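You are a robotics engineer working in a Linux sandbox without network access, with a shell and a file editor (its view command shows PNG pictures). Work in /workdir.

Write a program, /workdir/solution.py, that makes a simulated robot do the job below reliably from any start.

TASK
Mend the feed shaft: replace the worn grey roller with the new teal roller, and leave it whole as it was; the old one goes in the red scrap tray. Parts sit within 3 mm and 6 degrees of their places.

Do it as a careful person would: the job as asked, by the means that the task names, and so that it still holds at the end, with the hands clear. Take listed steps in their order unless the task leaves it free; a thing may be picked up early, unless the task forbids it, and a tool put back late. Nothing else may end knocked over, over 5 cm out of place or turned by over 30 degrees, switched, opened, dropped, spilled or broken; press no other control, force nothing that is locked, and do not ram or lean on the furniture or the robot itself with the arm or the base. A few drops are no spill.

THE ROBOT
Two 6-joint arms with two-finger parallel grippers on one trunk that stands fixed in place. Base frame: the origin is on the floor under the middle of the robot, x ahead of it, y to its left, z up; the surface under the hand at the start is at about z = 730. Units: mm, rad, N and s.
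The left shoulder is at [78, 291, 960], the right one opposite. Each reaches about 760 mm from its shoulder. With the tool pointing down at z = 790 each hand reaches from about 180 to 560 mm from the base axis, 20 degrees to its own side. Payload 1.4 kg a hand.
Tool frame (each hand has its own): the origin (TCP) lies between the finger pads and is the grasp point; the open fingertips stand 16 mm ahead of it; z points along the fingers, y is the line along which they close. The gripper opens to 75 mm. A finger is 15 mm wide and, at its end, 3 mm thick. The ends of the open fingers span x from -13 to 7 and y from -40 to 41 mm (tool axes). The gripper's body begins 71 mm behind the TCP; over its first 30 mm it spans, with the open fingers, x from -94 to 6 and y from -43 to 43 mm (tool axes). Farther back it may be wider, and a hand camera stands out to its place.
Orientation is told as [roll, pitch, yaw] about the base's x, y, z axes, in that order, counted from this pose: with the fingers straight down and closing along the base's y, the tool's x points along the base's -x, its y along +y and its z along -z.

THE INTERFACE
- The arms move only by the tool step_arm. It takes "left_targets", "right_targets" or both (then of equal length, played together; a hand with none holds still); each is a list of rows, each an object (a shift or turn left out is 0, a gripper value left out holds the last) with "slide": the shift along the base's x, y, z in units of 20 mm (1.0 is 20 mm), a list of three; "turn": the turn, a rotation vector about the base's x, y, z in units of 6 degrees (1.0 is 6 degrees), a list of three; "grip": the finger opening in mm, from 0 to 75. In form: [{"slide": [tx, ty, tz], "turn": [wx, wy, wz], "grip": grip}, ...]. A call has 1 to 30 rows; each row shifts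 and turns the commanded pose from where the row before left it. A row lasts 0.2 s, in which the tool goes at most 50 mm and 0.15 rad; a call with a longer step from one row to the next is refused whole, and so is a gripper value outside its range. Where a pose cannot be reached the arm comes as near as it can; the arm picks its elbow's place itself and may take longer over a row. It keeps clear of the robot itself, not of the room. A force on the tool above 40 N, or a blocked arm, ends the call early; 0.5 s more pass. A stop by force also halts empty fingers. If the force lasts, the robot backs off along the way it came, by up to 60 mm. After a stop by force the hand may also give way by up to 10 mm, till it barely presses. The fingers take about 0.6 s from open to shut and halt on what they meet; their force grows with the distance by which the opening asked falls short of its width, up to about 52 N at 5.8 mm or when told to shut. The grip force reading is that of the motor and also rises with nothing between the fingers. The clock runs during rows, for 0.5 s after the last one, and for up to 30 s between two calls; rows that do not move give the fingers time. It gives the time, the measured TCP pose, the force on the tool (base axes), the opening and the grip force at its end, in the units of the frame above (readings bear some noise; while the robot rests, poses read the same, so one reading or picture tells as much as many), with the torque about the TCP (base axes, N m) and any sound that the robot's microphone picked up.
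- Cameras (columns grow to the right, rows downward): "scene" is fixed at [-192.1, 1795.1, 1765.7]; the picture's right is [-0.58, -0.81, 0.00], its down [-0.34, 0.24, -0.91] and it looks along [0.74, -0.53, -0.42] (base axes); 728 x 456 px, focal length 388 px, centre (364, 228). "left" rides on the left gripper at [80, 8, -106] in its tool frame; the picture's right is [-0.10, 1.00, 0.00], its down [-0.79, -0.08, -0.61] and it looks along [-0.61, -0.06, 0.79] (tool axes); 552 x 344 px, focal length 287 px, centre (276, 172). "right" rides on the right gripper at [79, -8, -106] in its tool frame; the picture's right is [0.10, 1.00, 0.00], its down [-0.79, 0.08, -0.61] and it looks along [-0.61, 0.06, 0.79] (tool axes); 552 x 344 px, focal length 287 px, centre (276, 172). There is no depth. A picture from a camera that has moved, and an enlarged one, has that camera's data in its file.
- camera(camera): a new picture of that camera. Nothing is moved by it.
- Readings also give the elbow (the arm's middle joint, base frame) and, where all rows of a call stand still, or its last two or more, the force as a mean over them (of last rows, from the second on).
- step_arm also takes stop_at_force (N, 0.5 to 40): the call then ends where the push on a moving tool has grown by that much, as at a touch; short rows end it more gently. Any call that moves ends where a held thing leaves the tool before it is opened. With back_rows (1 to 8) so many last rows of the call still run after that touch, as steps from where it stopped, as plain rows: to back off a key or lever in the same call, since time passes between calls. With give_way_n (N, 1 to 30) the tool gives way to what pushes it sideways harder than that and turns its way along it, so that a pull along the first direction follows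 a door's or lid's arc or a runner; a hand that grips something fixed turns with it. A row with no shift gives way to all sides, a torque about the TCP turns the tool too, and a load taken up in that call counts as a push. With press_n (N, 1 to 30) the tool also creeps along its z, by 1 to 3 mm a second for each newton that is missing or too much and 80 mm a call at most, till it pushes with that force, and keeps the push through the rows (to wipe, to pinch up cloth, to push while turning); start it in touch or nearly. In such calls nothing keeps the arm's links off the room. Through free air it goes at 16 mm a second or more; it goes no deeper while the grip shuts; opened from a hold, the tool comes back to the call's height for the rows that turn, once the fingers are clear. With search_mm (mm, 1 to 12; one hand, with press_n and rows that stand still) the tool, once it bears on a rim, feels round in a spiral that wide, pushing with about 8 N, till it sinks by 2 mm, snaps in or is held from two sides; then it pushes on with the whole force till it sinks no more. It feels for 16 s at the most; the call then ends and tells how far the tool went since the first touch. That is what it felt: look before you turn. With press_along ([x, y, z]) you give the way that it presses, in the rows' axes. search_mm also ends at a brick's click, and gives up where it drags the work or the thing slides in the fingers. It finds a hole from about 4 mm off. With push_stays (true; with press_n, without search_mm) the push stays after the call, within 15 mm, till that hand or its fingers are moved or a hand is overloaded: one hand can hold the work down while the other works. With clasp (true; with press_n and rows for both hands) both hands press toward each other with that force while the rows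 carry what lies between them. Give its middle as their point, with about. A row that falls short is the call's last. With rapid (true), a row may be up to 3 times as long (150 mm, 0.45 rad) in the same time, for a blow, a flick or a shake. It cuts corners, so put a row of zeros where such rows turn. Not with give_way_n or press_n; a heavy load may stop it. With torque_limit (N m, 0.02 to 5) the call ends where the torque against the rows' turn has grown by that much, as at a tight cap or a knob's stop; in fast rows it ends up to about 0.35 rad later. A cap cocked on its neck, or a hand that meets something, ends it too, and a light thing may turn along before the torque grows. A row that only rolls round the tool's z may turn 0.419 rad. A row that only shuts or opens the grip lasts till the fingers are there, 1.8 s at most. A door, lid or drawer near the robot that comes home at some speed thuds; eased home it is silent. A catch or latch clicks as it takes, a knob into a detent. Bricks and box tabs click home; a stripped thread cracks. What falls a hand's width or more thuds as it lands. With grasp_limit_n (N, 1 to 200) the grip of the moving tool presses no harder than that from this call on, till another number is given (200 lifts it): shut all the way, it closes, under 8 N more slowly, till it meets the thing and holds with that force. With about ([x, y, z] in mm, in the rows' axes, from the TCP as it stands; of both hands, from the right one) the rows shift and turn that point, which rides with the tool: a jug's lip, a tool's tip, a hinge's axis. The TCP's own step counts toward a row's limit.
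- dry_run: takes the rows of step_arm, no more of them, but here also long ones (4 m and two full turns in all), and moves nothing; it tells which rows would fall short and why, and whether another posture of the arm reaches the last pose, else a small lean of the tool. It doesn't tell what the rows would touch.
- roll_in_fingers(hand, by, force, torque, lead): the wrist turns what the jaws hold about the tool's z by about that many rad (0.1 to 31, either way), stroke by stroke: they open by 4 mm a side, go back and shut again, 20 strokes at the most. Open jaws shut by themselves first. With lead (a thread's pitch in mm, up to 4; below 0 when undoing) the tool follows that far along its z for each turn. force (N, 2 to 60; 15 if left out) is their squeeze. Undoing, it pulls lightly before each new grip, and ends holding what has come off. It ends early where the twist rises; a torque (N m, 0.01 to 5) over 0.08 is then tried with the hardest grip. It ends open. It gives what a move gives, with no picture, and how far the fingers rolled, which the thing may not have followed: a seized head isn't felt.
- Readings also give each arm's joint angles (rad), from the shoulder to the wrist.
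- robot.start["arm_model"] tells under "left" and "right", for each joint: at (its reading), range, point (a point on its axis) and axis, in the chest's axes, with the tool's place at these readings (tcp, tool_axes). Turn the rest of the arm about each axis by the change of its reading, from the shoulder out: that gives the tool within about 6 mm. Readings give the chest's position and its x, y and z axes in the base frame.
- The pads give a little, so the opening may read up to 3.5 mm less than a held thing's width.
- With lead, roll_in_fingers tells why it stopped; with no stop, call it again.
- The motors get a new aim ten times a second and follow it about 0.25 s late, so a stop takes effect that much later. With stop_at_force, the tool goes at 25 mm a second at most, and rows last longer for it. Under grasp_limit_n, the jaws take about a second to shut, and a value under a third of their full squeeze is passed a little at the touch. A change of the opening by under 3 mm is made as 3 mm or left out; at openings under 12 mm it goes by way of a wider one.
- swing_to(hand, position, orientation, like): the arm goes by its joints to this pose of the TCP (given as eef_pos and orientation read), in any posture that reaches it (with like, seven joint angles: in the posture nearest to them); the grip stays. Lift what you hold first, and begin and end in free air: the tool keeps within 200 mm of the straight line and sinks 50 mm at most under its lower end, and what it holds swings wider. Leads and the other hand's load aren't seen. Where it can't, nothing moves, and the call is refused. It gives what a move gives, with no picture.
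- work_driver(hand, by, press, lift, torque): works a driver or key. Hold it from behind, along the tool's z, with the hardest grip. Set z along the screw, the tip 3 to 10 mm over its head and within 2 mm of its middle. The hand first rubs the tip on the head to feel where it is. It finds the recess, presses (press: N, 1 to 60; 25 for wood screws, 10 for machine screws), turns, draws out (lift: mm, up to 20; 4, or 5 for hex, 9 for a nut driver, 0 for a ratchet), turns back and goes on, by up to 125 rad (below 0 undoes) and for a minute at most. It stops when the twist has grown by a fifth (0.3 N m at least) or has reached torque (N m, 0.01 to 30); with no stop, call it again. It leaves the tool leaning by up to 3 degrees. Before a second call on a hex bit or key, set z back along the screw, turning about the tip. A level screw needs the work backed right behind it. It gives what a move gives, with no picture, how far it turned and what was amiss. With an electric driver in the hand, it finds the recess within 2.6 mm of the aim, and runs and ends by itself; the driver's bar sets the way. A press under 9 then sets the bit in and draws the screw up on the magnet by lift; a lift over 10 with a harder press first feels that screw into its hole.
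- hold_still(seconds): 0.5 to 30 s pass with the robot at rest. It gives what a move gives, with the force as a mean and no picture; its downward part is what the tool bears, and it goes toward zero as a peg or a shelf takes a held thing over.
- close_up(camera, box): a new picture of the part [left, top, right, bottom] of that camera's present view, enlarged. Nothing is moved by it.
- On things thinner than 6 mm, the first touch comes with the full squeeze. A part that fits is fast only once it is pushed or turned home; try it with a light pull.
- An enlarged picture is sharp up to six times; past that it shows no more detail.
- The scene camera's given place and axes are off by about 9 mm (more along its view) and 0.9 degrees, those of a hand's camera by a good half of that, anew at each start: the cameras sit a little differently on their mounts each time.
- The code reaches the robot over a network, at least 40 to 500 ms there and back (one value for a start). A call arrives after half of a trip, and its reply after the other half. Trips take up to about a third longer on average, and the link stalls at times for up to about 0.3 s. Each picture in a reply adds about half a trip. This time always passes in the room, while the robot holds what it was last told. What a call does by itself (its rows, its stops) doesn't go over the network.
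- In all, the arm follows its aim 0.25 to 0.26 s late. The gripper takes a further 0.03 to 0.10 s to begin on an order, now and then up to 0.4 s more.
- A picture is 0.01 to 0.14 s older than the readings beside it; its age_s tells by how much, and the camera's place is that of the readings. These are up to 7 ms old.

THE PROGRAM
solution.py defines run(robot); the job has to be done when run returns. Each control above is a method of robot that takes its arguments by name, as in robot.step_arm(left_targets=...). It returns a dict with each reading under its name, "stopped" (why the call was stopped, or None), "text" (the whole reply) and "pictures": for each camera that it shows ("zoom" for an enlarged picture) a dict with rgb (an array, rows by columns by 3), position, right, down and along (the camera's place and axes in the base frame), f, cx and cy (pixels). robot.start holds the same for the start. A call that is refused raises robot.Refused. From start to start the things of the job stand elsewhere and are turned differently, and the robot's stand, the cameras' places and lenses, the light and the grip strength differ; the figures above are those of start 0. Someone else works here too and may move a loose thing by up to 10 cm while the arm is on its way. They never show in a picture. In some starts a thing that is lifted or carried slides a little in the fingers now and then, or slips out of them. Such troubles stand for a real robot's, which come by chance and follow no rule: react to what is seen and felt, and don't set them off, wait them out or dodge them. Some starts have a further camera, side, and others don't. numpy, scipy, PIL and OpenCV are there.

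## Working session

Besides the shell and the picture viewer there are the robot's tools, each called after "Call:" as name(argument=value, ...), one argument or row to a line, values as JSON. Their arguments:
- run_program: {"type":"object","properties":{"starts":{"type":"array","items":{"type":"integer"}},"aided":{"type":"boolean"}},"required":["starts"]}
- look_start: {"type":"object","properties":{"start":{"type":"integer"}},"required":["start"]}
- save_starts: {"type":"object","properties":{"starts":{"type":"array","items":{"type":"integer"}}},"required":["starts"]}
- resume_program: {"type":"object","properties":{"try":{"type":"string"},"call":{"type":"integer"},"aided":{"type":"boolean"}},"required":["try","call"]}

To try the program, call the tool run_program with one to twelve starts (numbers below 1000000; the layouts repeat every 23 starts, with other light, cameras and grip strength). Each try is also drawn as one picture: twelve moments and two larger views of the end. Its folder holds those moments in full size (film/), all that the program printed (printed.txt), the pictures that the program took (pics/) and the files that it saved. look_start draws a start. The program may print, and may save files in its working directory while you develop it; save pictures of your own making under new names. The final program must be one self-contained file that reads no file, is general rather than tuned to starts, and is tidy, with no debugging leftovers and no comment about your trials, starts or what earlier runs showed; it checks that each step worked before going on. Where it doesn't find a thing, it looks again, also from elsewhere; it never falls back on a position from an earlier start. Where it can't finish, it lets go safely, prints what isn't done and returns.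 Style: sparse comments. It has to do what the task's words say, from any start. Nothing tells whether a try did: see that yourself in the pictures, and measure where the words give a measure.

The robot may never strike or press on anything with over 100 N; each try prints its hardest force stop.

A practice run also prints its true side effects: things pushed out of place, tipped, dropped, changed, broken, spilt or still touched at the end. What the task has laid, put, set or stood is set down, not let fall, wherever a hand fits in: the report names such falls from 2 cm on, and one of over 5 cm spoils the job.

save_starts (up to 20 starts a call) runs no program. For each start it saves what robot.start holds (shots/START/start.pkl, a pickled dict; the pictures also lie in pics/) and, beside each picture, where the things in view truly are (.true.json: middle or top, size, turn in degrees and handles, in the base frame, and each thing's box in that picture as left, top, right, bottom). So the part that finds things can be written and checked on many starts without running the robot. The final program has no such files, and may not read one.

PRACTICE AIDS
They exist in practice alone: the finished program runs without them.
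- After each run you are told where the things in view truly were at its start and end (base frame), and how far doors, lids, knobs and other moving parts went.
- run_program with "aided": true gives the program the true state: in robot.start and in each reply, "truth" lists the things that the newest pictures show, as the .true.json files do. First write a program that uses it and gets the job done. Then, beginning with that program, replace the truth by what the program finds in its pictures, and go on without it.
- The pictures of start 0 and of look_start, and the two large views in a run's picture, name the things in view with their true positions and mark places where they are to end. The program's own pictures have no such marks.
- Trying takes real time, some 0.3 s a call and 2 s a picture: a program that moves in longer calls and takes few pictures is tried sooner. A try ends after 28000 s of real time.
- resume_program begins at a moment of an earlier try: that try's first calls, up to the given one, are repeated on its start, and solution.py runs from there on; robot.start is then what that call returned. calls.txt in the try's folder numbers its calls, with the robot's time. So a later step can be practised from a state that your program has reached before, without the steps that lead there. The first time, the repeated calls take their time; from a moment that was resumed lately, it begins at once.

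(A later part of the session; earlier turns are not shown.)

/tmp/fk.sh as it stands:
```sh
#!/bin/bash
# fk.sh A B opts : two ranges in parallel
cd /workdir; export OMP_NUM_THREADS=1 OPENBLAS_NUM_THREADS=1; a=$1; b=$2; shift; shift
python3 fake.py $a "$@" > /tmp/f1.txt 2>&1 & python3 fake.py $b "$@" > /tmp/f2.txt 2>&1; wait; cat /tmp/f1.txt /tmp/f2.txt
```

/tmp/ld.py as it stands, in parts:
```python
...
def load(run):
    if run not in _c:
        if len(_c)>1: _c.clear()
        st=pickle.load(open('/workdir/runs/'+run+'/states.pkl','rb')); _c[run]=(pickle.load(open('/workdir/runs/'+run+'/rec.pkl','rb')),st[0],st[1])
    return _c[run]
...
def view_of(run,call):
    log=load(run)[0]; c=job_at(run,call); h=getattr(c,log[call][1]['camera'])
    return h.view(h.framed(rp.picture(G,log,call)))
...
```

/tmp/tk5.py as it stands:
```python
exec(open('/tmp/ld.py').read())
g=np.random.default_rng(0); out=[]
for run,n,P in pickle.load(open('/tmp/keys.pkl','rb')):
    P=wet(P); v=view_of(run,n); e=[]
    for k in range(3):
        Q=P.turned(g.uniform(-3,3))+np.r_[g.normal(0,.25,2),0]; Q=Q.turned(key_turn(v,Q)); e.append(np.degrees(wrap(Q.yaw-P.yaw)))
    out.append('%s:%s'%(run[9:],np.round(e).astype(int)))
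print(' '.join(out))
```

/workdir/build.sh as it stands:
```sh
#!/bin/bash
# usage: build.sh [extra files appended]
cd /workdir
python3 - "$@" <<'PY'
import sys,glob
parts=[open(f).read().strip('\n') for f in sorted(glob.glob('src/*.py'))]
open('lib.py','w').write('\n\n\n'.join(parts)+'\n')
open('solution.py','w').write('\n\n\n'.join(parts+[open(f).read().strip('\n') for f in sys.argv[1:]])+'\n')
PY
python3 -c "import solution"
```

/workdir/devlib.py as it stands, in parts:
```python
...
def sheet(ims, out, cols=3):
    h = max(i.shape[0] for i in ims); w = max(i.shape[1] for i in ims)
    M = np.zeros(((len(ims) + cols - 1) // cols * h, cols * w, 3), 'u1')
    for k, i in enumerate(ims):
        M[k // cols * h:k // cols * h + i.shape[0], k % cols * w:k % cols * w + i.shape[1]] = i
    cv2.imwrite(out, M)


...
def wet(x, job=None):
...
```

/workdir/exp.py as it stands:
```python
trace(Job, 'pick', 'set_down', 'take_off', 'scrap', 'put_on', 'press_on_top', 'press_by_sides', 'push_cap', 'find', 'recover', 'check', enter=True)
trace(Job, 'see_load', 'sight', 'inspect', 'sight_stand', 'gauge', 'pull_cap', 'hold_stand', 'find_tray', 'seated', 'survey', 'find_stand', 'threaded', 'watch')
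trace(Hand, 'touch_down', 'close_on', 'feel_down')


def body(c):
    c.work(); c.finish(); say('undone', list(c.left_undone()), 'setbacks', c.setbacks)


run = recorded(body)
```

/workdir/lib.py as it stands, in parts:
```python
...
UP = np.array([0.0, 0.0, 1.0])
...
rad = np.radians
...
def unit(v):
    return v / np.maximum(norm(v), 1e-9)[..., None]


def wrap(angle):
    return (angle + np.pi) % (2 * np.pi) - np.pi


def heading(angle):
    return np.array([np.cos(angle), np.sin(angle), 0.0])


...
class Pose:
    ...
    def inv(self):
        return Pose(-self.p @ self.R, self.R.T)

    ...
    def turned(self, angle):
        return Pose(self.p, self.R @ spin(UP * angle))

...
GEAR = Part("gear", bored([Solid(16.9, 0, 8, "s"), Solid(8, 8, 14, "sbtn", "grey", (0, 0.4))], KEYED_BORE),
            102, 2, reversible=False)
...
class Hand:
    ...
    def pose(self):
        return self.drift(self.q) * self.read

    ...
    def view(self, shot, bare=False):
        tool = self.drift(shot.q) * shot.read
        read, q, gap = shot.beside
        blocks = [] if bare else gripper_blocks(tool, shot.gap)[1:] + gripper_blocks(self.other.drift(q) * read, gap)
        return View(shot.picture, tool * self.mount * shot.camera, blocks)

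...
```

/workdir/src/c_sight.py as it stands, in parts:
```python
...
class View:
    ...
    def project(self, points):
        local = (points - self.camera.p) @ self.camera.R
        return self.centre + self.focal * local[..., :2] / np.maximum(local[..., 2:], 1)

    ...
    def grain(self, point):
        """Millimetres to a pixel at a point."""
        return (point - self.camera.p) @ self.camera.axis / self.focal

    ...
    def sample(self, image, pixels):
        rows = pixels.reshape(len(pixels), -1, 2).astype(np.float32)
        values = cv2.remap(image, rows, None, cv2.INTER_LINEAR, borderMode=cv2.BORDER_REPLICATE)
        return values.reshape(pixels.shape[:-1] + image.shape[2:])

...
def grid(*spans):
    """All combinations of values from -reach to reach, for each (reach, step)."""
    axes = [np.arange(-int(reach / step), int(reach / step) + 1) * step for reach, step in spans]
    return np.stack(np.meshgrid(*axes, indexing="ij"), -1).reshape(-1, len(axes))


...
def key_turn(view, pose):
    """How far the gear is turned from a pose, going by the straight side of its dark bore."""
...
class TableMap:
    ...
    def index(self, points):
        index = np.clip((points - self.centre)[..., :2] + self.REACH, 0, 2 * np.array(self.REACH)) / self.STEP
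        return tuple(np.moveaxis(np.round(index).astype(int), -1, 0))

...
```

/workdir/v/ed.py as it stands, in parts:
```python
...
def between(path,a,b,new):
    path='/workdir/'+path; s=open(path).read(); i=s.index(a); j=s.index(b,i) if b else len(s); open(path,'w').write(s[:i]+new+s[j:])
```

```bash
cd /workdir; ./build.sh devlib.py exp.py; time python3 /tmp/tk5.py; cat devlib.py; cat /tmp/ed.py
```

```text
4:[2 1 1] 4:[2 1 1] 6:[2 2 3] 6:[1 2 1] 7:[2 2 2] 7:[1 1 0] 8:[ 0 -1 -1] 8:[-2 -3 -3] 11:[ 3  1 -1] 11:[8 3 3] 14:[4 4 3] 14:[-2  1  0] 15:[4 4 4] 15:[2 1 1] 16:[-2 -1 -2] 16:[-2  0 -1] 17:[4 4 4] 17:[-110    1    2] 19:[5 1 2] 19:[-2 -2 -2] 32:[1 1 1] 32:[1 3 2] 41:[3 3 3] 41:[4 3 2]
import pickle, time
np.set_printoptions(precision=2, suppress=True, linewidth=200)


def overlay(view, shape, pose, s=1, reach=2.5):
    im = cv2.resize((255 * (view.rgb[..., ::-1] / 255.) ** .7).astype('u1'), None, fx=s, fy=s, interpolation=cv2.INTER_CUBIC)
    P, T, _ = seen_edges(view, shape, pose, 3 * view.grain(pose.p))
    if len(P):
        q, n, w = view.edges(pose(P), T @ pose.R.T, reach); u = view.project(pose(P)); e = ((u - q) * n).sum(1)
        for a, b, c in zip(u, e, w):
            cv2.circle(im, tuple(np.round((a + .5) * s - .5).astype(int).tolist()), 1 if s > 1 else 0, (0, 255, 0) if abs(b) < 1 and c > .3 else (0, 0, 255), -1)
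    return im


def sheet(ims, out, cols=3):
    h = max(i.shape[0] for i in ims); w = max(i.shape[1] for i in ims)
    M = np.zeros(((len(ims) + cols - 1) // cols * h, cols * w, 3), 'u1')
    for k, i in enumerate(ims):
        M[k // cols * h:k // cols * h + i.shape[0], k % cols * w:k % cols * w + i.shape[1]] = i
    cv2.imwrite(out, M)


def ps(p):
    return '%s tilt %s%s yaw %.0f' % (p.p.round(1), np.degrees(p.axis[:2]).round(1), '' if p.axis[2] > .9 else ' z%.2f' % p.axis[2], np.degrees(p.yaw))


NC, MOST = [0], [560]


class Done(BaseException):
    pass


PARTS = dict(WORN=WORN, NEW=NEW, SPACER=SPACER, FEED=FEED, GEAR=GEAR, CAP=CAP)


def dry(x):
    t = type(x).__name__
    if t == 'Pose': return ('@P', x.p, x.R)
    if t == 'Part': return ('@T', x.name)
    if t == 'Hand': return ('@H', x.side)
    if t == 'Solid': return ('@O', tuple(x))
    if t == 'TableMap': return ('@M', x.__dict__)
    if t == 'Shot': return ('@S', dry(list(x._replace(picture=dict(x.picture, rgb=None)))))
    if t == 'dict': return {dry(k): dry(v) for k, v in x.items()}
    if t in ('list', 'tuple', 'set'): return type(x)(dry(v) for v in x)
    return x


def wet(x, job=None):
    if type(x) is tuple and x and isinstance(x[0], str) and x[0][:1] == '@':
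        if x[0] == '@P': return Pose(*x[1:])
        if x[0] == '@T': return next(p for p in PARTS.values() if p.name == x[1])
        if x[0] == '@H': return getattr(job, x[1])
        if x[0] == '@O': return Solid(*x[1])
        if x[0] == '@M': m = TableMap.__new__(TableMap); m.__dict__.update(x[1]); return m
        if x[0] == '@S':
            s = Shot(*wet(x[1])); s.picture['rgb'] = np.zeros((344, 552, 3), 'u1'); return s
    if type(x) is dict: return {wet(k, job): wet(v, job) for k, v in x.items()}
    if type(x) in (list, tuple, set): return type(x)(wet(v, job) for v in x)
    return x


def state_of(c):
    return [dry({k: v for k, v in o.__dict__.items() if k not in ('robot', 'arm')}) for o in (c, c.left, c.right)]


class Spy:
    """Records every reply and state. past=(run, n): starts from that run's state after call n; robot None: replays the rest."""
    def __init__(s, robot, past=None):
        s.robot, s.states, s.past = robot, {}, []
        s.Refused = getattr(robot, 'Refused', KeyError)
        if past:
            old = pickle.load(open('/workdir/' + past[0] + '/rec.pkl', 'rb')); n = past[1]
            s.log = old[:n + 1]; s.start = s.thaw(old[0][2]); NC[0] = n
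            if robot is None: s.past = old[n + 1:]
            s.job = c = Job(s); s.last = s.thaw(old[n][2])
            if n:
                s.states = {k: v for k, v in pickle.load(open('/workdir/' + past[0] + '/states.pkl', 'rb'))[0].items() if k <= n}
                for o, d in zip((c, c.left, c.right), s.states[n]): o.__dict__.update(wet(d, c))
                c.left.sounds = c.right.sounds = c.sounds
        else:
            s.last = s.start = robot.start; s.log = [('start', {}, s.freeze(s.start))]; NC[0] = 0
            s.job = Job(s)

    def freeze(s, r):
        return dict(r, pictures={k: dict(p, rgb=cv2.imencode('.png', p['rgb'])[1].tobytes()) for k, p in r.get('pictures', {}).items()})

    def thaw(s, r):
        return dict(r, pictures={k: dict(p, rgb=cv2.imdecode(np.frombuffer(p['rgb'], 'u1'), 1)) for k, p in r.get('pictures', {}).items()})

    def mark(s):
        s.states[NC[0]] = state_of(s.job)

    def save(s):
        pickle.dump(s.log, open('rec.pkl', 'wb'))
        pickle.dump((s.states, [(n, [(v, dry(c), b) for v, c, b in vs], dry(shape), dry(r.pose), r.quality, r.share)
                                for n, vs, shape, r in FITS if not callable(shape)]), open('states.pkl', 'wb'))

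    def __getattr__(s, name):
        def call(**kw):
            while s.past and name in ('camera', 'close_up') and s.past[0][0] == 'step_arm':
                s.log.append(s.past.pop(0)); NC[0] += 1; print('  (replay skips a move)')
            if s.past and name == 'step_arm' and s.past[0][0] != name:
                print('  (replay drops a move)'); return s.thaw([x for x in s.log if x[0] == name][-1][2])
            if s.past:
                item = s.past.pop(0); r = s.thaw(item[2])
            elif s.robot is None or NC[0] > MOST[0]:
                raise Done()
            else:
                r = getattr(s.robot, name)(**kw); item = (name, kw, s.freeze(r))
            s.log.append(item); NC[0] += 1; s.last = r
            for p in r.get('pictures', {}).values(): p['call'] = NC[0]
            ex = [l for l in r['text'].split('\n') if l and not l.startswith(('left_', 'right_', 'time_s', 'chest', 'left joints', 'right joints', 'head pan', 'stops so far'))]
            if name not in ('camera', 'close_up') and (ex or r['stopped']):
                print('  !', NC[0], str(r['stopped'])[:18] if 'as was asked' in str(r['stopped']) else ' | '.join(ex).replace('; the commanded pose is now the measured one', '')[:220], [e for e in ex if 'heard' in e] if 'as was asked' in str(r['stopped']) else '')
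            return r
        return call


def marking(cls, *names):
    for name in names:
        def wrapped(s, *a, _f=getattr(cls, name), **k):
            try: return _f(s, *a, **k)
            finally: (s if isinstance(s, Hand) else s.left).robot.mark()
        setattr(cls, name, wrapped)


marking(Hand, 'move', 'grip', 'close_on', 'feel_down', 'shoot')
_view_init = View.__init__


def view_init(s, picture, *a):
    _view_init(s, picture, *a); s.call = picture.get('call')


View.__init__ = view_init


def recorded(body, past=None):
    def run(robot):
        spy = Spy(robot, past); t = time.process_time()
        try:
            body(spy.job)
        except (Done, Trouble) as e:
            import traceback; say('END', repr(e), [f.name for f in traceback.extract_tb(e.__traceback__) if f.name != 'wrapped'][2:])
        finally:
            spy.save(); say('cpu %.0f MB %d' % (time.process_time() - t, __import__('resource').getrusage(0).ru_maxrss / 1024))
    return run


QUIET = [False]


def say(*a):
    if not QUIET[0]: print('[%d]' % NC[0], *a)


def truth(robot, *names):
    return [(t['name'][-9:], t.get('centre'), t.get('yaw'), t.get('tilt')) for t in robot.last.get('truth', []) if any(n in t['name'] for n in names)]




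def show(x):
    if isinstance(x, Pose): return '<' + ps(x) + '>'
    if isinstance(x, Hand): return x.side[0].upper()
    if isinstance(x, Part): return x.name.split()[-2 if 'roller' in x.name else -1]
    if isinstance(x, Grasp): return 'G(yaw %.0f pitch %.0f)' % (np.degrees(facing(x.tool)), np.degrees(np.arccos(-x.tool.axis[2])))
    if isinstance(x, float): return '%.1f' % x
    if isinstance(x, (View, list, tuple)): return type(x).__name__
    return str(x)


FITS = []


def trace(cls, *names, enter=False):
    for name in names:
        def wrapped(s, *a, _f=getattr(cls, name), _n=name, **k):
            if enter: s.left.robot.mark(); say(_n, *map(show, a))
            n = len(FITS); r = _f(s, *a, **k)
            (s if isinstance(s, Hand) else s.left).robot.mark()
            h = next((x for x in (s,) + a if isinstance(x, Hand)), None)
            part = next((x for x in a if isinstance(x, Part)), None)
            if _n in ('gauge', 'feel_down'): c = h.robot.job; x = show(c.load_on_stand(h))
            elif _n in ('sight', 'inspect'): x = show(s.places.get(part, a[1] if _n == 'inspect' else None))
            elif _n in ('survey', 'find_stand'): x = '%s %s %d' % (show(s.stand), s.tray, len(s.stack))
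            elif _n == 'find_tray': x = s.tray
            elif _n == 'see_load': x = show(h.held.inv)
            else: x = ''
            if not enter: say('  ', _n, '' if r is None or isinstance(r, View) else show(r), x, 'q', np.array([f[3].quality for f in FITS[n:]][-3:]), *(['F', h.force.round(0), 'gap', h.gap] if h else []))
            return r
        setattr(cls, name, wrapped)


_fit = fit


def fit(views, shape, *a, **k):
    r = _fit(views, shape, *a, **k); FITS.append((NC[0], [(v.call, v.camera, list(v.blocks)) for v in views], shape, r)); return r
def edit(path, *pairs):
    path='/workdir/'+path; s=open(path).read()
    for a,b in pairs:
        assert s.count(a)==1,(path,a,s.count(a)); s=s.replace(a,b)
    open(path,'w').write(s)
def between(path,a,b,new):
    path='/workdir/'+path; s=open(path).read(); i=s.index(a); j=s.index(b,i) if b else len(s); open(path,'w').write(s[:i]+new+s[j:])
real	0m4.352s
user	0m3.992s
sys	0m0.543s
```

```bash
cd /workdir; cat fake.py
```

```text
"""fake.py layouts... [drop=PART] [seed=N] [v]: kinematic stand-in with perfect sight, to check the planning."""
import sys,pickle,time
exec(open('/workdir/lib.py').read())
np.set_printoptions(precision=1,suppress=True,linewidth=200)
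START=pickle.load(open('/workdir/shots/0/start.pkl','rb'))
LAY={0:(500,103,-129,428,-133,-110,490,319,-73,407,-167,-85,0),1:(480,20,-81,491,-262,-4,521,194,-125,546,-271,-97,0),2:(419,-61,-51,602,-52,120,302,103,-43,614,-139,-32,43),
3:(466,-89,-143,435,-288,-26,541,163,-92,465,-308,-84,0),4:(465,207,-98,440,-126,-48,491,363,-97,459,-33,-91,0),5:(464,80,-99,591,-199,153,513,288,-78,490,-129,-80,0),
6:(513,86,-44,388,-211,-142,440,284,-126,426,-188,-72,0),7:(526,65,-85,446,-215,74,453,281,-117,457,-127,-93,0),8:(479,37,-136,434,-271,71,546,205,-114,505,-227,-105,0),
9:(442,64,-77,645,-122,156,304,193,-33,610,-150,-45,45),10:(547,94,-133,529,-225,-28,498,243,-87,509,-136,-82,0),11:(464,1,-98,399,-255,-8,396,152,-112,383,-231,-76,7),
12:(472,-76,-124,545,-277,-154,465,127,-94,447,-287,-63,0),13:(440,51,-12,624,-154,-153,285,161,-50,601,-194,-48,44),14:(473,148,-91,398,-24,161,422,336,-95,380,-96,-73,-5),
15:(470,191,-55,450,-90,39,521,351,-72,502,-15,-82,0),16:(472,-8,-82,430,-259,179,457,166,-78,508,-277,-78,0),17:(478,63,-108,393,-240,-47,479,259,-87,408,-147,-96,10),
18:(434,35,-86,400,-174,-173,613,128,-145,336,-149,-148,-40),19:(478,106,-153,494,-103,-151,579,323,-67,533,-147,-102,0)}
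def layout(n):
    if n in LAY: return LAY[n]
    g=np.random.default_rng(n); th=g.choice([0,0,0,43,-43])+g.uniform(-7,7); F=upright([0,0,0],rad(th))
    s=np.array([g.uniform(460,550),g.uniform(-90,210),0]) if abs(th)<20 else np.array([g.uniform(415,450),g.uniform(-70,70),0])
    t=s+F([g.uniform(-80,80),g.uniform(150,250),0]); b=s+F([g.uniform(-90,60),-g.uniform(190,280),0]); r=b+F([g.uniform(-60,60),g.uniform(-80,80),0])
    return (*s[:2],th-90+g.uniform(-60,50),*r[:2],g.uniform(-180,180),*t[:2],th-90+g.uniform(-30,30),*b[:2],th-90,th)
class Refused(Exception): pass
class World:
    Refused=Refused
    def __init__(s,n,opt):
        L=layout(n); s.start=START; s.opt=opt; s.g=np.random.default_rng(n+100*int(opt.get('seed',0))); s.notes=[]; s.calls=0; s.t=0; s.picks=0
        s.stand=upright([L[0],L[1],TABLE],rad(L[2]-90)); s.tray=upright([L[6],L[7],TABLE],rad(L[8])); s.board=upright([L[9],L[10],TABLE],rad(L[11])); s.frame=upright(s.stand.p,rad(L[12]))
        s.at={p:s.stand*Pose(UP*p.seat) for p in [WORN]+MENDED[1:]}; s.at[NEW]=upright([L[3],L[4],TABLE+9],rad(L[5]-90))
        if n in (5,12): s.at[NEW]=NEW.resting(np.r_[L[3:5],TABLE],spin(np.cross(UP,unit(np.r_[L[3:5],TABLE]-s.board.p))*rad(30 if n==5 else 42))@s.at[NEW].R)
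        s.h={}; s.leaf=96 if n in (11,14) or n>20 and n%4==0 else 160; s.edge=-105 if abs(L[12])>20 else -160
    def note(s,*a):
        m=' '.join(map(str,a))+' @'+s.where()
        if m not in s.notes: s.notes.append(m)
        if 'v' in s.opt: print('   !',m)
    def where(s):
        f=sys._getframe(); o=[]
        while f:
            if f.f_code.co_name in 'pick lower take_off put_on press_on_top push_cap face hold_stand free_stand withdraw retreat'.split(): o.append(f.f_code.co_name)
            f=f.f_back
        return '<'.join(o)
    def solid(s,P):
        f=s.frame.inv(P); t=s.tray.inv(P); b=s.board.inv(P); a=norm((P-s.stand.p)[:,:2]); z=f[:,2]
        m=np.abs(t[:,:2]).max(1)
        return dict(leaflet=(abs(f[:,1])<210)&(f[:,0]>s.leaf+z*.5)&(f[:,0]<290)&(z<266),table=z<-3,tray=(m<61)&(m>55)&(z<32),
                    board=(abs(b[:,0])<100)&(abs(b[:,1])<80)&(z<6),stand=(a<44)&(z<12)|(a<4)&(z<116))
    def floor(s,p): 
        return TABLE+(9 if (np.abs(s.board.inv(p)[:2])<[100,80]).all() else 4 if np.abs(s.tray.inv(p)[:2]).max()<58 else 0)
    def settle(s,part):
        p=s.at[part]; m=p(part.middle); f=np.r_[m[:2],s.floor(m)]
        if norm((p.p-s.stand.p)[:2])<6 and p.axis[2]>.98: s.at[part]=s.stand*Pose(UP*part.seat); return
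        if p(part.corners)[:,2].min()-f[2]>10: s.note('dropped',part.name)
        if abs(p.axis[2])>np.cos(rad(27 if part is not GEAR else 60)): R=swing(p.axis*np.sign(p.axis[2]),UP)@p.R
        else: R=swing(p.axis,unit(p.axis*[1,1,0]))@p.R
        if part.flatted and abs(R[2,2])<.5: R=spin(R[:,2]*0)@max((spin(R[:,2]*a)@R for a in rad(np.arange(0,360,3))),key=lambda Q:Q[2,0]*np.sign(R[2,0]+.6))
        s.at[part]=part.resting(f,R)
    def step_arm(s,left_targets=None,right_targets=None,**o):
        side='left' if left_targets else 'right'; H=getattr(s.job,side); S=s.h.setdefault(side,dict(pose=H.read,gap=75,load=None)); text='';stopped=None; s.calls+=1; s.t+=.7
        for k,row in enumerate(left_targets or right_targets):
            s.t+=.2; p=S['pose']
            if 'grip' in row:
                if row['grip']>0:
                    S['gap']=row['grip']
                    if S['load']: s.settle(S['load']); S['load']=None
                else:
                    S['gap']=0
                    for part,pl in s.at.items():
                        if norm(pl(part.middle)-p([0,0,10]))<19 and (part is H_wants[0]):
                            S.update(load=part,held=p.inv*pl,gap=np.ptp(pl(part.corners)@p.R[:,1])-1); s.picks+=1
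            if 'slide' in row:
                new=Pose(p.p+20*np.array(row['slide']),spin(np.array(row['turn'])*rad(6))@p.R); q,miss=H.arm.inverse(new); w=new.p-210*new.axis
                if miss>1.5 or H.arm.meets_body(new,-12): s.note('short',side,'miss %.0f'%miss,w.round()); text='out of reach'; break
                if S['load'] and 'stop_at_force' in o and (new*S['held'])(S['load'].corners)[:,2].min()<s.floor(new.p)-.5: stopped='force'; break
                S['pose']=p=new; S['q']=q; P=p(gripper_points(round(S['gap'])))
                if S['load']: P=np.vstack([P,(p*S['held'])(S['load'].corners)+3*UP])
                for name,hit in s.solid(P).items():
                    if hit.any() and 'stand' not in (name*(S['gap']==0 or bool(S['load']))): s.note('HIT',name,side)
                for part,pl in s.at.items():
                    l=pl.inv(P)
                    if part is not S['load'] and not any(T['load'] is part for T in s.h.values()) and ((norm(l[:,:2])<min(part.body.radius,part.body.flat)-1)&(l[:,2]>1)&(l[:,2]<part.body.high-1)).any() and 'press_on_top' not in s.where(): s.note('HIT',part.name,side)
                O=H.other; d=KDTree(O.read(gripper_points(round(O.gap)))).query(P)[0].min()
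                if d<8 and 'take_off' not in s.where(): s.note('HIT other hand')
                A=lambda h,t:np.linspace(t.p-120*t.axis,t.p-250*t.axis,6)
                if norm(A(H,p)[:,None]-A(O,O.read)).min()<110: s.note('wrists near')
            if 'press_n' in o and S['load']: S['pose']=p-UP*min(80,(p*S['held']).p[2]-TABLE-S['load'].seat)
            if S['load']: s.at[S['load']]=S['pose']*S['held']
        if S['load'] and S['load'].name.startswith(s.opt.get('drop','#')) and s.at[S['load']].p[2]>TABLE+135 and (S['load'] is NEW or s.g.random()<.3):
            part=S['load']; s.opt=dict(s.opt,drop='#'); S.update(load=None,gap=0)
            while True:
                f=s.frame([s.g.uniform(s.edge+20,70),s.g.uniform(-220,220),0])
                if norm(f-s.stand.p)>70 and all(norm((f-x.p)[:2])>45 for x in s.at.values()) and norm(f-s.tray.p)>100: break
            R=part.rests(); R=R[s.g.integers(len(R))] if s.g.random()<.7 else R[s.g.integers(2)]
            s.at[part]=part.resting(np.r_[f[:2],s.floor(f)],R); s.note('(slip)',part.name,s.at[part].p.round(),s.at[part].axis)
        r=dict(text=text,stopped=stopped)
        if s.opt.get('snap','push_cap') in s.where() and 'push_cap' in s.where(): r['heard']='snap'
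        for h in s.job.hands:
            T=s.h.setdefault(h.side,dict(pose=h.read,gap=75,load=None)); q=np.zeros(7); q[JOINTS]=T.get('q',h.q)
            r.update({h.side+'_'+k:v for k,v in dict(eef_pos=T['pose'].p,orientation=Rotation.from_matrix(T['pose'].R@attitude(0,0).T).as_euler('xyz'),finger_gap=T['gap'],finger_force=0,ft_force=[0,0,0]).items()}); r[h.side+'_joint angles']=q
        return r
H_wants=[None]
_c=Hand.close_on
def close_on(h,part,*a): H_wants[0]=part; _c(h,part,*a); H_wants[0]=None
Hand.close_on=close_on
_aim=Hand.aim; Hand.aim=lambda h,g,push=0:_aim(h,g+(np.array(push)[2]>10)*20*UP if np.ndim(push) else g)
def fake_shoot(h,point=None,span=None):
    h.robot.t+=.5; P=dict(START['pictures'][h.side]); r=Hand(h.robot,h.side,[]) if not hasattr(h,'cam') else None
    if r: r.other=h.other; h.cam=r.framed(P).camera
    return Shot(P,h.cam,h.read,h.q,h.gap,(h.other.read,h.other.q,h.other.gap))
Hand.shoot=fake_shoot
class Fake(Job):
    def survey(s):
        W=s.W; s.scan(); s.stand=W.stand; s.tray=W.tray.p+4*UP; m=s.table=TableMap.__new__(TableMap); m.centre=s.stand.p
        shape=[2*r//m.STEP+1 for r in m.REACH]; C=grid(*[(r,m.STEP) for r in m.REACH],(0,1))+s.stand.p+5*UP; so=W.solid(C); f=W.frame.inv(C)
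        free=~so['leaflet']&~so['board']&(np.abs(W.tray.inv(C)[:,:2]).max(1)>68)&(f[:,0]>W.edge)&(C[:,0]>230)&(abs(f[:,1])<430)&(f[:,0]<np.where(abs(f[:,1])<260,W.leaf,250))
        m.room=m.STEP*inside(free.reshape(shape)); m.board=m.STEP*inside(so['board'].reshape(shape))
    def sight_stand(s,hand):
        v=hand.look()
        if hand.load: v=v.without((hand.pose*hand.held)(hand.load.corners))
        a=seen_edges(v,STAND,s.stand,2)[2]; b=seen_edges(v,assembly(s.stack),s.stand,2)[2]
        if a<.35 or b<.45: s.W.note('stand poorly seen %.2f %.2f'%(a,b))
    def seated(s,view,part): return norm(s.W.at[part].p-s.seat(part).p)<4
    def see_load(s,hand): hand.seen=hand.held=s.W.h[hand.side]['held']
    def gauge(s,hand):
        if not s.watched: s.W.note('unwatched',hand.load.name)
        else:
            a=seen_edges(hand.other.look(),hand.load.solids,hand.pose*hand.held,2)[2]
            if a<.05: s.W.note('load poorly seen %.1f'%a,hand.load.name)
    def sight(s,hand,part):
        p=s.W.at[part]; a=seen_edges(hand.look(),part.solids,p,2)[2]
        if a<.5: s.W.note('part poorly seen %.1f'%a,part.name)
        if norm(p(part.middle)-s.places[part](part.middle))>20 or abs(p.axis@s.places[part].axis)<.95: s.lose(part,p(part.middle)); return False
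        s.places[part]=Pose(p.p,s.places[part].R) if p.axis@s.places[part].axis>.99 else s.places[part]; return True
    def find(s,part):
        p=s.W.at[part]; n=0; point=p(part.middle)
        for hand in sorted(s.hands,key=lambda hand:norm(hand.shoulder-point)):
            for turn in (-30,30):
                if n<2 and s.face(hand,point,turn): n+=s.past_stand(hand.look()).shows(point[None])[0]
        if n<2: s.W.note('views',n,part.name); raise Trouble('not found')
        s.places[part]=p*Pose(UP*part.length,spin([np.pi,0,0])) if part.reversible and p.axis[2]<-.5 else p; s.W.at[part]=s.places[part]
    def find_tray(s,hand):
        if not s.face(hand,s.tray,distance=380): raise Trouble('tray view')
        if hand.look().shows(s.W.tray(grid((60,60),(60,60),(0,1))+32*UP)).sum()<7: s.W.note('tray poorly seen')
    def find_stand(s):
        for turn in (25,-25):
            if not s.face(s.left,s.stand(70*UP),turn,290): s.W.note('no stand view')
    def set_down(s,hand,place):
        t=hand.carrying(place)
        if 'v' in s.W.opt and s.W.opt.get('drop','#')=='#': print('   down',place.p,place.axis,'pitch %.0f facing %.0f'%tuple(np.degrees([np.arcsin(-t.R[2,0]),facing(t)])))
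        super().set_down(hand,place)
    def pick(s,hand,part,g):
        if 'v' in s.W.opt and s.W.opt.get('drop','#')=='#' and part not in s.stack: print('pick',hand.side,part.name,s.places[part].p,s.places[part].axis,'yaw %.0f pitch %.0f facing %.0f strain %.0f'%tuple(np.degrees([s.places[part].yaw,np.arcsin((s.places[part]*g.tool).R[2,0]*-1),facing(s.places[part]*g.tool),strain(hand,s.places[part]*g.tool)])))
        if not part.keyed and stands(s.places[part]): s.W.at[part]=Pose(s.W.at[part].p,s.places[part].R)
        super().pick(hand,part,g)
        if s.W.picks>int(s.W.opt.get('max',18)): s.setbacks=99; raise Trouble('too many')
def one(n,opt):
    W=World(n,opt); j=W.job=Fake(W); j.W=W; t=time.time()
    global print
    P=print; print=lambda *a:W.notes.append(' '.join(map(str,a))) if a[0]=='Setback:' and 'v' not in opt else P(*a)
    try: j.work(); j.finish()
    finally: print=P
    from collections import Counter
    P(n,'UNDONE' if list(j.left_undone()) else 'ok','picks',W.picks,'calls',W.calls,'t %.0f cpu %.0f'%(W.t,time.time()-t),'; '.join(k+'*%d'%c*(c>1) for k,c in Counter(W.notes).items())[:600],flush=True)
if __name__=='__main__':
    opt=dict((a+'=').split('=')[:2] for a in sys.argv[1:] if not a[0].isdigit())
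    for a in sys.argv[1:]:
        if a[0].isdigit():
            b=a.split('-')
            for n in range(int(b[0]),int(b[-1])+1): one(n,opt)
```

```bash
cd /workdir; cat > /tmp/tk6.py <<'EOF'
exec(open('/tmp/ld.py').read())
ims=[]
for run,n,P in pickle.load(open('/tmp/keys.pkl','rb')):
    P=wet(P); v=view_of(run,n)
    cells = (grid((7, 0.1), (7, 0.1), (0, 1)) + (GEAR.length - 0.5) * UP).reshape(141, 141, 3)
    im=v.sample(v.smooth, v.project(P(cells)))
    im=np.uint8(255*(im/im.max())**.6)[...,::-1].copy()
    eye=P.inv(v.camera.p)
    cv2.putText(im,'%s %.0f %.2f'%(run[9:],np.degrees(np.arccos(unit(eye)[2])),v.grain(P.p)),(1,10),0,.35,(0,255,255))
    ims.append(im)
sheet(ims,'v/a.png',8)
EOF
python3 /tmp/tk6.py
```

```text
(no output)
```

View /workdir/v/a.png

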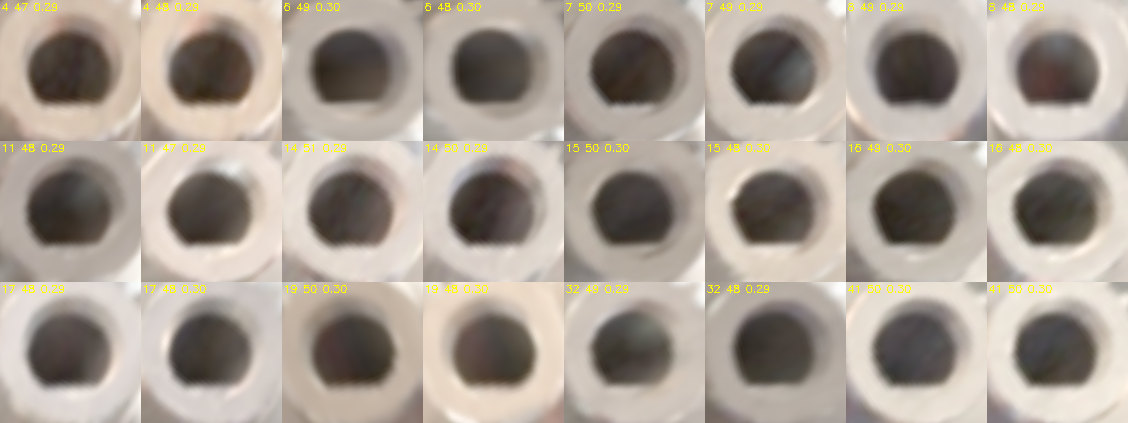

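```bash
cd /workdir; cat > /tmp/tk7.py <<'EOF'
exec(open('/tmp/ld.py').read())
def blobs(view,pose,share):
    cells = (grid((6, 0.1), (6, 0.1), (0, 1)) + (GEAR.length - 0.5) * UP).reshape(121, 121, 3)
    shade = view.sample(view.smooth, view.project(pose(cells))).mean(-1)
    lo,hi=np.percentile(shade, [15, 70])
    labels = cv2.connectedComponents(np.uint8(shade < lo+share*(hi-lo)))[1]
    return cells[labels == labels[60, 60]]
T=rad(np.arange(360)); H=np.array([heading(t) for t in T])
def a(view,pose,share=.5):
    b=blobs(view,pose,share); b=b-b.mean(0); e=H@b.T
    return T[np.sort(e,1)[:,-15].argmin()]
def b(view,pose,share=.5,k=4):
    b=blobs(view,pose,share); b=b-b.mean(0); e=H@b.T
    return T[np.exp(k*e).sum(1).argmin()]
def c(view,pose,share=.5,k=4):
    b=blobs(view,pose,share); b=b-b.mean(0); e=H@b.T
    return T[(np.exp(k*(e-e.max(1,keepdims=True))).sum(1)/e.max(1)**3).argmax()]
def d(view,pose,share=.5):
    t0=b(view,pose,share)
    # straight edge: gradient summed along the chord
    def s(t):
        P=pose.turned(t); c=grid((1,.1),(2,.25),(0,1)).reshape(21,-1,3)+[3.3,0,GEAR.length-.5]
        sh=view.sample(view.light,view.project(P(c))).mean(-1)
        g=np.diff(sh,axis=0); w=np.maximum(g,0)**2; x=(w*np.arange(len(w))[:,None]).sum(0)/w.sum(0)*.1
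        return np.polyfit(c[0,:,1],x,1)[0]
    for _ in range(2): t0-=np.arctan(s(t0))
    return t0
F={'old':key_turn,'a.5':a,'a.7':partial(a,share=.7),'b.5':b,'b.5k8':partial(b,k=8),'b.7k8':partial(b,share=.7,k=8),'c':c,'c.7':partial(c,share=.7),'d':d}
g=np.random.default_rng(0); E={k:[] for k in F}
for run,n,P in pickle.load(open('/tmp/keys.pkl','rb')):
    P=wet(P); v=view_of(run,n)
    for k in range(5):
        Q=P.turned(g.uniform(-3,3))+np.r_[g.normal(0,.3,2),0]
        for nm,f in F.items(): E[nm].append(np.degrees(wrap(Q.turned(f(v,Q)).yaw-P.yaw)))
for nm,e in E.items():
    e=np.array(e); print(nm,'med %.1f'%np.median(e),'n>4.5',(abs(e)>4.5).sum(),'max',abs(e).max().round(), np.median(e.reshape(-1,5),1).round().astype(int))
EOF
python3 /tmp/tk7.py
```

```text
old med 1.5 n>4.5 10 max 172.0 [ 1  2  2  1  1  1 -1 -3  2  2  4  0  3  2 -2  3  4 -1  1 -2  2  1  3  3]
a.5 med 0.3 n>4.5 43 max 157.0 [   1 -148    3    1    1 -156    0   -1 -147    4 -144 -136    3    2    0 -144    5 -119    2   -2    2    2 -133    2]
a.7 med -0.9 n>4.5 85 max 172.0 [   1 -141   -1  166    1 -147  162   -1 -149    4 -141 -128  171    0 -149 -132 -100 -114  142  145 -147    2    5 -162]
b.5 med 0.9 n>4.5 45 max 164.0 [   1 -144    3    2    2 -154  162   -1 -144    4 -140 -133    3    2    1 -142    4 -116    1   -3    3    3 -134    2]
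b.5k8 med 0.5 n>4.5 41 max 156.0 [   1 -146    3    2    2 -155   -1   -1 -146    4 -143 -135    3    2    0 -143    4 -117    1   -2    2    2 -134    2]
b.7k8 med -2.4 n>4.5 92 max 173.0 [-133 -140   -1  167    0 -147  157   -2 -148    5 -141 -128  172   -1 -149 -132 -102 -113  139  144 -145    2    5 -162]
c med 1.4 n>4.5 2 max 140.0 [ 1  2  2  2  2  1 -1 -2  1  3  4  0  3  2 -1  0  4 -1  1 -2  2  2  2  3]
c.7 med -0.6 n>4.5 42 max 180.0 [   0 -142   -2  164   -1 -149   -1   -2    1    4    3    0  169   -2 -152 -130    4 -117    1   -3   -1    1    3    3]
d med 0.1 n>4.5 45 max 166.0 [   2 -147    4    4    3 -156  159    0 -147    2 -144 -137    4    2   -2 -142    3 -121    2   -1    1    2 -138    0]
```

```bash
cd /workdir; python3 - <<'EOF'
s=open('/tmp/tk7.py').read()
i=s.index("F={"); j=s.index("\n",i)
s=s[:i]+"""def e(view,pose):
    def score(t):
        P=pose.turned(t); c=grid((.9,.1),(2.25,.25),(0,1)).reshape(19,-1,3)+[3.3,0,GEAR.length-.5]
        sh=view.sample(view.light,view.project(P(c))).mean(-1)
        p=sh/sh[-1]
        return np.diff(p.mean(1)).max()
    return max(T,key=score)
def f(view,pose,share=.4):
    b=blobs(view,pose,share); ce=b.mean(0); b=b-ce; e=H@b.T
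    return T[(np.exp(4*(e-e.max(1,keepdims=True))).sum(1)*np.exp(-e.max(1))).argmax()]
F={'b.3':partial(b,share=.3,k=6),'b.4':partial(b,share=.4,k=6),'c.3':partial(c,share=.3),'c.4':partial(c,share=.4),'c.45':partial(c,share=.45),'e':e,'f.4':f,'f.35':partial(f,share=.35)}"""+s[j:]
open('/tmp/tk7.py','w').write(s)
EOF
python3 /tmp/tk7.py
```

```text
b.3 med 2.5 n>4.5 10 max 5.0 [ 1  2  4  2  3  1  0 -1  3  4  3  3  3  3  0  3  5  3  1 -1  5  2  3  2]
b.4 med 2.4 n>4.5 10 max 147.0 [   1    2    3    2    3    1   -1   -1    4    4    3    2    3    3    0    4    5    3    1   -2    3    2 -139    2]
c.3 med 2.1 n>4.5 4 max 110.0 [ 2  1  3  2  2  2  0 -2  2  4  4  1  4  3  0  1  4  0  1 -2  4  2  3  3]
c.4 med 1.9 n>4.5 0 max 4.0 [ 1  2  3  2  2  1 -1 -3  2  3  3  1  4  2 -1  1  4  0  1 -2  2  2  3  3]
c.45 med 1.8 n>4.5 2 max 7.0 [ 1  2  3  2  2  1 -1 -2  2  3  3  0  4  2 -1  1  4 -1  1 -1  2  2  2  3]
e med -72.4 n>4.5 120 max 173.0 [ -70  -73  -75  -69  -57  -51   70   66  -76  -63  -76  -85 -115 -116  -79  -75  -62  -88  -58   98  -76 -111  -75 -100]
f.4 med 1.9 n>4.5 0 max 4.0 [ 1  2  3  2  2  1 -1 -3  2  3  3  1  4  2 -1  1  4  0  1 -2  2  2  3  3]
f.35 med 1.9 n>4.5 1 max 7.0 [ 2  1  3  2  3  1 -1 -2  2  3  3  1  4  4 -1  3  4  2  1 -2  4  2  2  3]
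```

```bash
cd /workdir; python3 - <<'EOF'
exec(open('/tmp/ed.py').read())
between('src/c_sight.py','def key_turn','def tooth_phase','''def key_turn(view, pose):
    """How far the gear is turned from a pose, going by the straight side of its dark bore."""
    cells = (grid((6, 0.1), (6, 0.1), (0, 1)) + (GEAR.length - 0.5) * UP).reshape(121, 121, 3)
    shade = view.sample(view.smooth, view.project(pose(cells))).mean(-1)
    labels = cv2.connectedComponents(np.uint8(shade <= np.percentile(shade, [15, 70]) @ [0.6, 0.4]))[1]
    bore = cells[labels == labels[60, 60]]

    def flatness(turn):
        extents = (bore - bore.mean(0)) @ heading(turn)
        return np.exp(4 * extents - 5 * extents.max()).sum()

    return max(rad(np.arange(360)), key=flatness)


''')
EOF
./build.sh devlib.py exp.py; python3 /tmp/tk5.py; time /tmp/fk.sh 0-9 10-19
```

```text
4:[1 1 1] 4:[2 2 2] 6:[3 3 3] 6:[2 2 1] 7:[2 2 1] 7:[1 1 0] 8:[-1 -1 -1] 8:[-2 -2 -2] 11:[2 1 2] 11:[5 5 5] 14:[3 4 3] 14:[1 1 0] 15:[3 4 4] 15:[2 2 1] 16:[ 0 -1 -1] 16:[0 0 0] 17:[4 3 4] 17:[4 0 0] 19:[5 2 1] 19:[-2 -2 -2] 32:[3 4 2] 32:[2 2 2] 41:[1 2 3] 41:[4 3 2]
0 ok picks 10 calls 202 t 395 cpu 7 
1 ok picks 11 calls 216 t 421 cpu 7 
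2 ok picks 11 calls 215 t 424 cpu 7 HIT leaflet right @pick<pick
3 ok picks 11 calls 216 t 421 cpu 8 
4 ok picks 11 calls 216 t 427 cpu 9 
5 ok picks 11 calls 215 t 421 cpu 6 
6 ok picks 10 calls 203 t 399 cpu 5 
7 ok picks 11 calls 216 t 431 cpu 7 
8 ok picks 11 calls 216 t 425 cpu 6 
9 ok picks 11 calls 215 t 423 cpu 7 
10 ok picks 11 calls 216 t 427 cpu 8 
11 ok picks 11 calls 215 t 420 cpu 7 
12 ok picks 11 calls 217 t 424 cpu 9 
13 ok picks 11 calls 215 t 427 cpu 11 
14 ok picks 10 calls 202 t 401 cpu 6 
15 ok picks 11 calls 216 t 431 cpu 7 
16 ok picks 11 calls 216 t 423 cpu 9 
17 ok picks 11 calls 216 t 418 cpu 9 
18 ok picks 10 calls 203 t 399 cpu 7 
19 ok picks 10 calls 202 t 397 cpu 7 
real	1m20.972s
user	2m30.189s
sys	0m0.239s
```

```bash
cd /workdir; for d in new gear; do echo == $d; /tmp/fk.sh 0-9 10-19 drop=$d | cut -c1-260; done
```

```text
== new
0 ok picks 12 calls 233 t 465 cpu 9 (slip) new teal roller [ 369. -110.  739.] [0. 0. 1.] @put_on; Setback: the new teal roller slipped out of the left hand
1 ok picks 13 calls 246 t 488 cpu 8 (slip) new teal roller [383. 225. 740.] [-0.9 -0.5  0. ] @put_on; Setback: the new teal roller slipped out of the left hand
2 UNDONE picks 19 calls 318 t 651 cpu 58 HIT leaflet right @pick<pick; (slip) new teal roller [ 585. -172.  749.] [-0.9  0.5  0. ] @put_on; Setback: the new teal roller slipped out of the right hand; Setback: the new teal roller can't be taken the right way ro
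3 ok picks 13 calls 246 t 487 cpu 9 (slip) new teal roller [ 344. -205.  730.] [0. 0. 1.] @put_on; Setback: the new teal roller slipped out of the left hand
4 ok picks 13 calls 244 t 485 cpu 9 (slip) new teal roller [530.  23. 739.] [0. 0. 1.] @put_on; Setback: the new teal roller slipped out of the left hand
5 ok picks 13 calls 246 t 491 cpu 8 (slip) new teal roller [432. -14. 730.] [0. 0. 1.] @put_on; Setback: the new teal roller slipped out of the right hand
6 ok picks 13 calls 261 t 526 cpu 8 (slip) new teal roller [580. 129. 740.] [0. 1. 0.] @put_on; Setback: the new teal roller slipped out of the right hand; Setback: the new teal roller is out of reach*2
7 ok picks 13 calls 246 t 497 cpu 8 (slip) new teal roller [549. -56. 730.] [0. 0. 1.] @put_on; Setback: the new teal roller slipped out of the left hand; HIT board right @pick<pick
8 ok picks 13 calls 247 t 495 cpu 7 (slip) new teal roller [421. 244. 748.] [-0.9  0.5  0. ] @put_on; Setback: the new teal roller slipped out of the left hand
9 UNDONE picks 19 calls 319 t 650 cpu 93 (slip) new teal roller [529.  33. 740.] [1. 0. 0.] @put_on; Setback: the new teal roller slipped out of the right hand; Setback: the new teal roller can't be taken the right way round*2; Setback: too many
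10 ok picks 13 calls 246 t 495 cpu 10 (slip) new teal roller [608. -35. 730.] [0. 0. 1.] @put_on; Setback: the new teal roller slipped out of the left hand
11 ok picks 13 calls 247 t 496 cpu 8 (slip) new teal roller [ 483. -194.  748.] [-0.5 -0.9  0. ] @put_on; Setback: the new teal roller slipped out of the right hand
12 ok picks 13 calls 249 t 497 cpu 7 (slip) new teal roller [ 359. -210.  757.] [ 0.9 -0.5  0. ] @put_on; Setback: the new teal roller slipped out of the right hand
13 UNDONE picks 19 calls 319 t 649 cpu 138 (slip) new teal roller [553.  -7. 740.] [-0.7  0.7  0. ] @put_on; Setback: the new teal roller slipped out of the right hand; Setback: the new teal roller can't be taken the right way round*2; Setback: too many
14 ok picks 12 calls 233 t 472 cpu 7 (slip) new teal roller [502.  84. 730.] [0. 0. 1.] @put_on; Setback: the new teal roller slipped out of the left hand
15 ok picks 14 calls 262 t 536 cpu 9 (slip) new teal roller [392.   1. 740.] [ 0.7 -0.7  0. ] @put_on; Setback: the new teal roller slipped out of the left hand
16 ok picks 13 calls 245 t 490 cpu 9 (slip) new teal roller [ 463. -218.  739.] [0. 0. 1.] @put_on; Setback: the new teal roller slipped out of the left hand
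17 ok picks 13 calls 247 t 489 cpu 8 (slip) new teal roller [541. -92. 740.] [0. 1. 0.] @put_on; Setback: the new teal roller slipped out of the left hand
18 ok picks 12 calls 235 t 476 cpu 10 (slip) new teal roller [284. -79. 730.] [0. 0. 1.] @put_on; Setback: the new teal roller slipped out of the right hand
19 ok picks 12 calls 232 t 464 cpu 9 (slip) new teal roller [437. 304. 740.] [-0.7 -0.7  0. ] @put_on; Setback: the new teal roller slipped out of the left hand
== gear
0 ok picks 12 calls 236 t 480 cpu 12 (slip) gear [ 369. -110.  753.] [ 0. -0. -1.] @take_off; Setback: the gear slipped out of the left hand
1 ok picks 13 calls 248 t 499 cpu 13 (slip) gear [541. -56. 747.] [-0.3 -1.   0. ] @put_on; Setback: the gear slipped out of the left hand
2 UNDONE picks 9 calls 236 t 467 cpu 12 (slip) gear [337. -77. 744.] [ 0. -0. -1.] @take_off; Setback: the gear slipped out of the left hand; HIT leaflet right @pick<pick; Setback: the gear is out of reach*11
3 ok picks 13 calls 247 t 503 cpu 12 (slip) gear [376.  44. 744.] [ 0. -0. -1.] @take_off; Setback: the gear slipped out of the left hand
4 ok picks 13 calls 252 t 515 cpu 13 (slip) gear [493.  64. 739.] [0. 0. 1.] @put_on; Setback: the gear slipped out of the left hand
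5 ok picks 14 calls 267 t 544 cpu 9 (slip) gear [342.  30. 747.] [-1.  -0.3  0. ] @put_on; Setback: the gear slipped out of the left hand
6 ok picks 10 calls 203 t 399 cpu 8 
7 ok picks 13 calls 252 t 518 cpu 14 (slip) gear [456. -34. 756.] [-1.   0.3  0. ] @put_on; Setback: the gear slipped out of the left hand
8 ok picks 11 calls 216 t 425 cpu 7 
9 UNDONE picks 19 calls 327 t 681 cpu 35 (slip) gear [409. -18. 747.] [-0.7  0.7  0. ] @take_off; Setback: the gear slipped out of the left hand; Setback: the gear can't be taken the right way round; Setback: too many
10 ok picks 13 calls 250 t 511 cpu 13 (slip) gear [588. -59. 747.] [-1.  -0.3  0. ] @take_off; Setback: the gear slipped out of the left hand
11 ok picks 13 calls 248 t 503 cpu 10 (slip) gear [ 350. -169.  753.] [ 0. -0. -1.] @take_off; Setback: the gear slipped out of the left hand
12 ok picks 13 calls 250 t 510 cpu 10 (slip) gear [ 524. -215.  747.] [1.  0.3 0. ] @take_off; Setback: the gear slipped out of the left hand
13 ok picks 13 calls 251 t 509 cpu 10 (slip) gear [599. -99. 739.] [0. 0. 1.] @put_on; Setback: the gear slipped out of the left hand
14 ok picks 10 calls 202 t 401 cpu 6 
15 ok picks 13 calls 252 t 517 cpu 12 (slip) gear [450.  35. 739.] [0. 0. 1.] @put_on; Setback: the gear slipped out of the left hand
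16 ok picks 14 calls 260 t 523 cpu 10 (slip) gear [337. 157. 744.] [ 0. -0. -1.] @put_on; Setback: the gear slipped out of the left hand
17 ok picks 13 calls 250 t 509 cpu 10 (slip) gear [387.  -6. 747.] [0.9 0.5 0. ] @take_off; Setback: the gear slipped out of the left hand
18 ok picks 13 calls 249 t 507 cpu 8 (slip) gear [505. 240. 747.] [ 1. -0.  0.] @put_on; Setback: the gear slipped out of the left hand
19 ok picks 13 calls 246 t 496 cpu 8 (slip) gear [351.  23. 744.] [ 0. -0. -1.] @put_on; Setback: the gear slipped out of the left hand
```

```bash
cd /workdir; ls runs | tail -40; grep -l "slipped" runs/*/printed.txt; for r in runs/041*; do echo $r; grep -h "Setback\|undone\|END" $r/printed.txt; done
```

```text
022_start0
023_start0
024_start0
025_start0
026_start0
027_start0
028_start0
029_start0
030_start0
031_start0
032_start1
033_start1
034_start1
035_start1
036_start1
037_start0
037_start2
038_start2
039_start2
040_start2
041_start10
041_start12
041_start13
041_start18
041_start2
041_start3
041_start5
041_start9
042_start11
042_start14
042_start15
042_start16
042_start17
042_start19
042_start32
042_start4
042_start41
042_start6
042_start7
042_start8
runs/030_start0/printed.txt
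runs/031_start0/printed.txt
runs/041_start2/printed.txt
runs/041_start9/printed.txt
runs/041_start10
Setback: the new teal roller isn't where it was
Setback: the new teal roller isn't where it was
Setback: the new teal roller isn't where it was
Setback: the new teal roller isn't where it was
Setback: the new teal roller isn't where it was
Setback: the new teal roller isn't where it was
Setback: the new teal roller isn't where it was
Setback: the new teal roller isn't where it was
Setback: the new teal roller isn't where it was
Setback: the new teal roller isn't where it was
Setback: the cap hasn't snapped home
Setback: the cap hasn't snapped home
[562] undone ["the cap isn't pressed home"] setbacks 12
runs/041_start12
[358] undone [] setbacks 0
runs/041_start13
Setback: the new teal roller isn't on its seat
Setback: the cap hasn't snapped home
Setback: the cap hasn't snapped home
Setback: the cap hasn't snapped home
Setback: the cap hasn't snapped home
Setback: the cap hasn't snapped home
[609] undone [] setbacks 6
runs/041_start18
Setback: the shaft isn't where it was
Setback: the right hand didn't get where it should
Setback: the feed shaft wasn't found again
Setback: the feed shaft wasn't found again
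Setback: the feed shaft wasn't found again
Setback: the feed shaft wasn't found again
Setback: the feed shaft wasn't found again
Setback: the feed shaft wasn't found again
Setback: the feed shaft wasn't found again
Setback: the feed shaft wasn't found again
Setback: the feed shaft wasn't found again
Setback: something is in the way of the spacer
Setback: something is in the way of the spacer
[377] undone ["the spacer isn't on the shaft", "the feed roller isn't on the shaft", "the gear isn't on the shaft", "the cap isn't on the shaft"] setbacks 12
runs/041_start2
Setback: the spacer slipped out of the left hand
Setback: the cap hasn't snapped home
[487] undone [] setbacks 2
runs/041_start3
Setback: the spacer isn't where it was
[401] undone [] setbacks 1
runs/041_start5
Setback: the cap hasn't snapped home
Setback: the cap hasn't snapped home
Setback: the cap hasn't snapped home
[544] undone [] setbacks 3
runs/041_start9
Setback: something is in the way of the gear
Setback: the spacer slipped out of the left hand
Setback: the new teal roller isn't where it was
Setback: the left hand didn't get where it should
Setback: the new teal roller isn't where it was
Setback: the gear isn't where it was
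Setback: the gear isn't on its seat
Setback: the gear wasn't found
Setback: the gear wasn't found
Setback: the gear is out of reach
Setback: the gear is out of reach
Setback: the gear is out of reach
[685] undone ["the gear isn't on the shaft", "the cap isn't on the shaft"] setbacks 12
```

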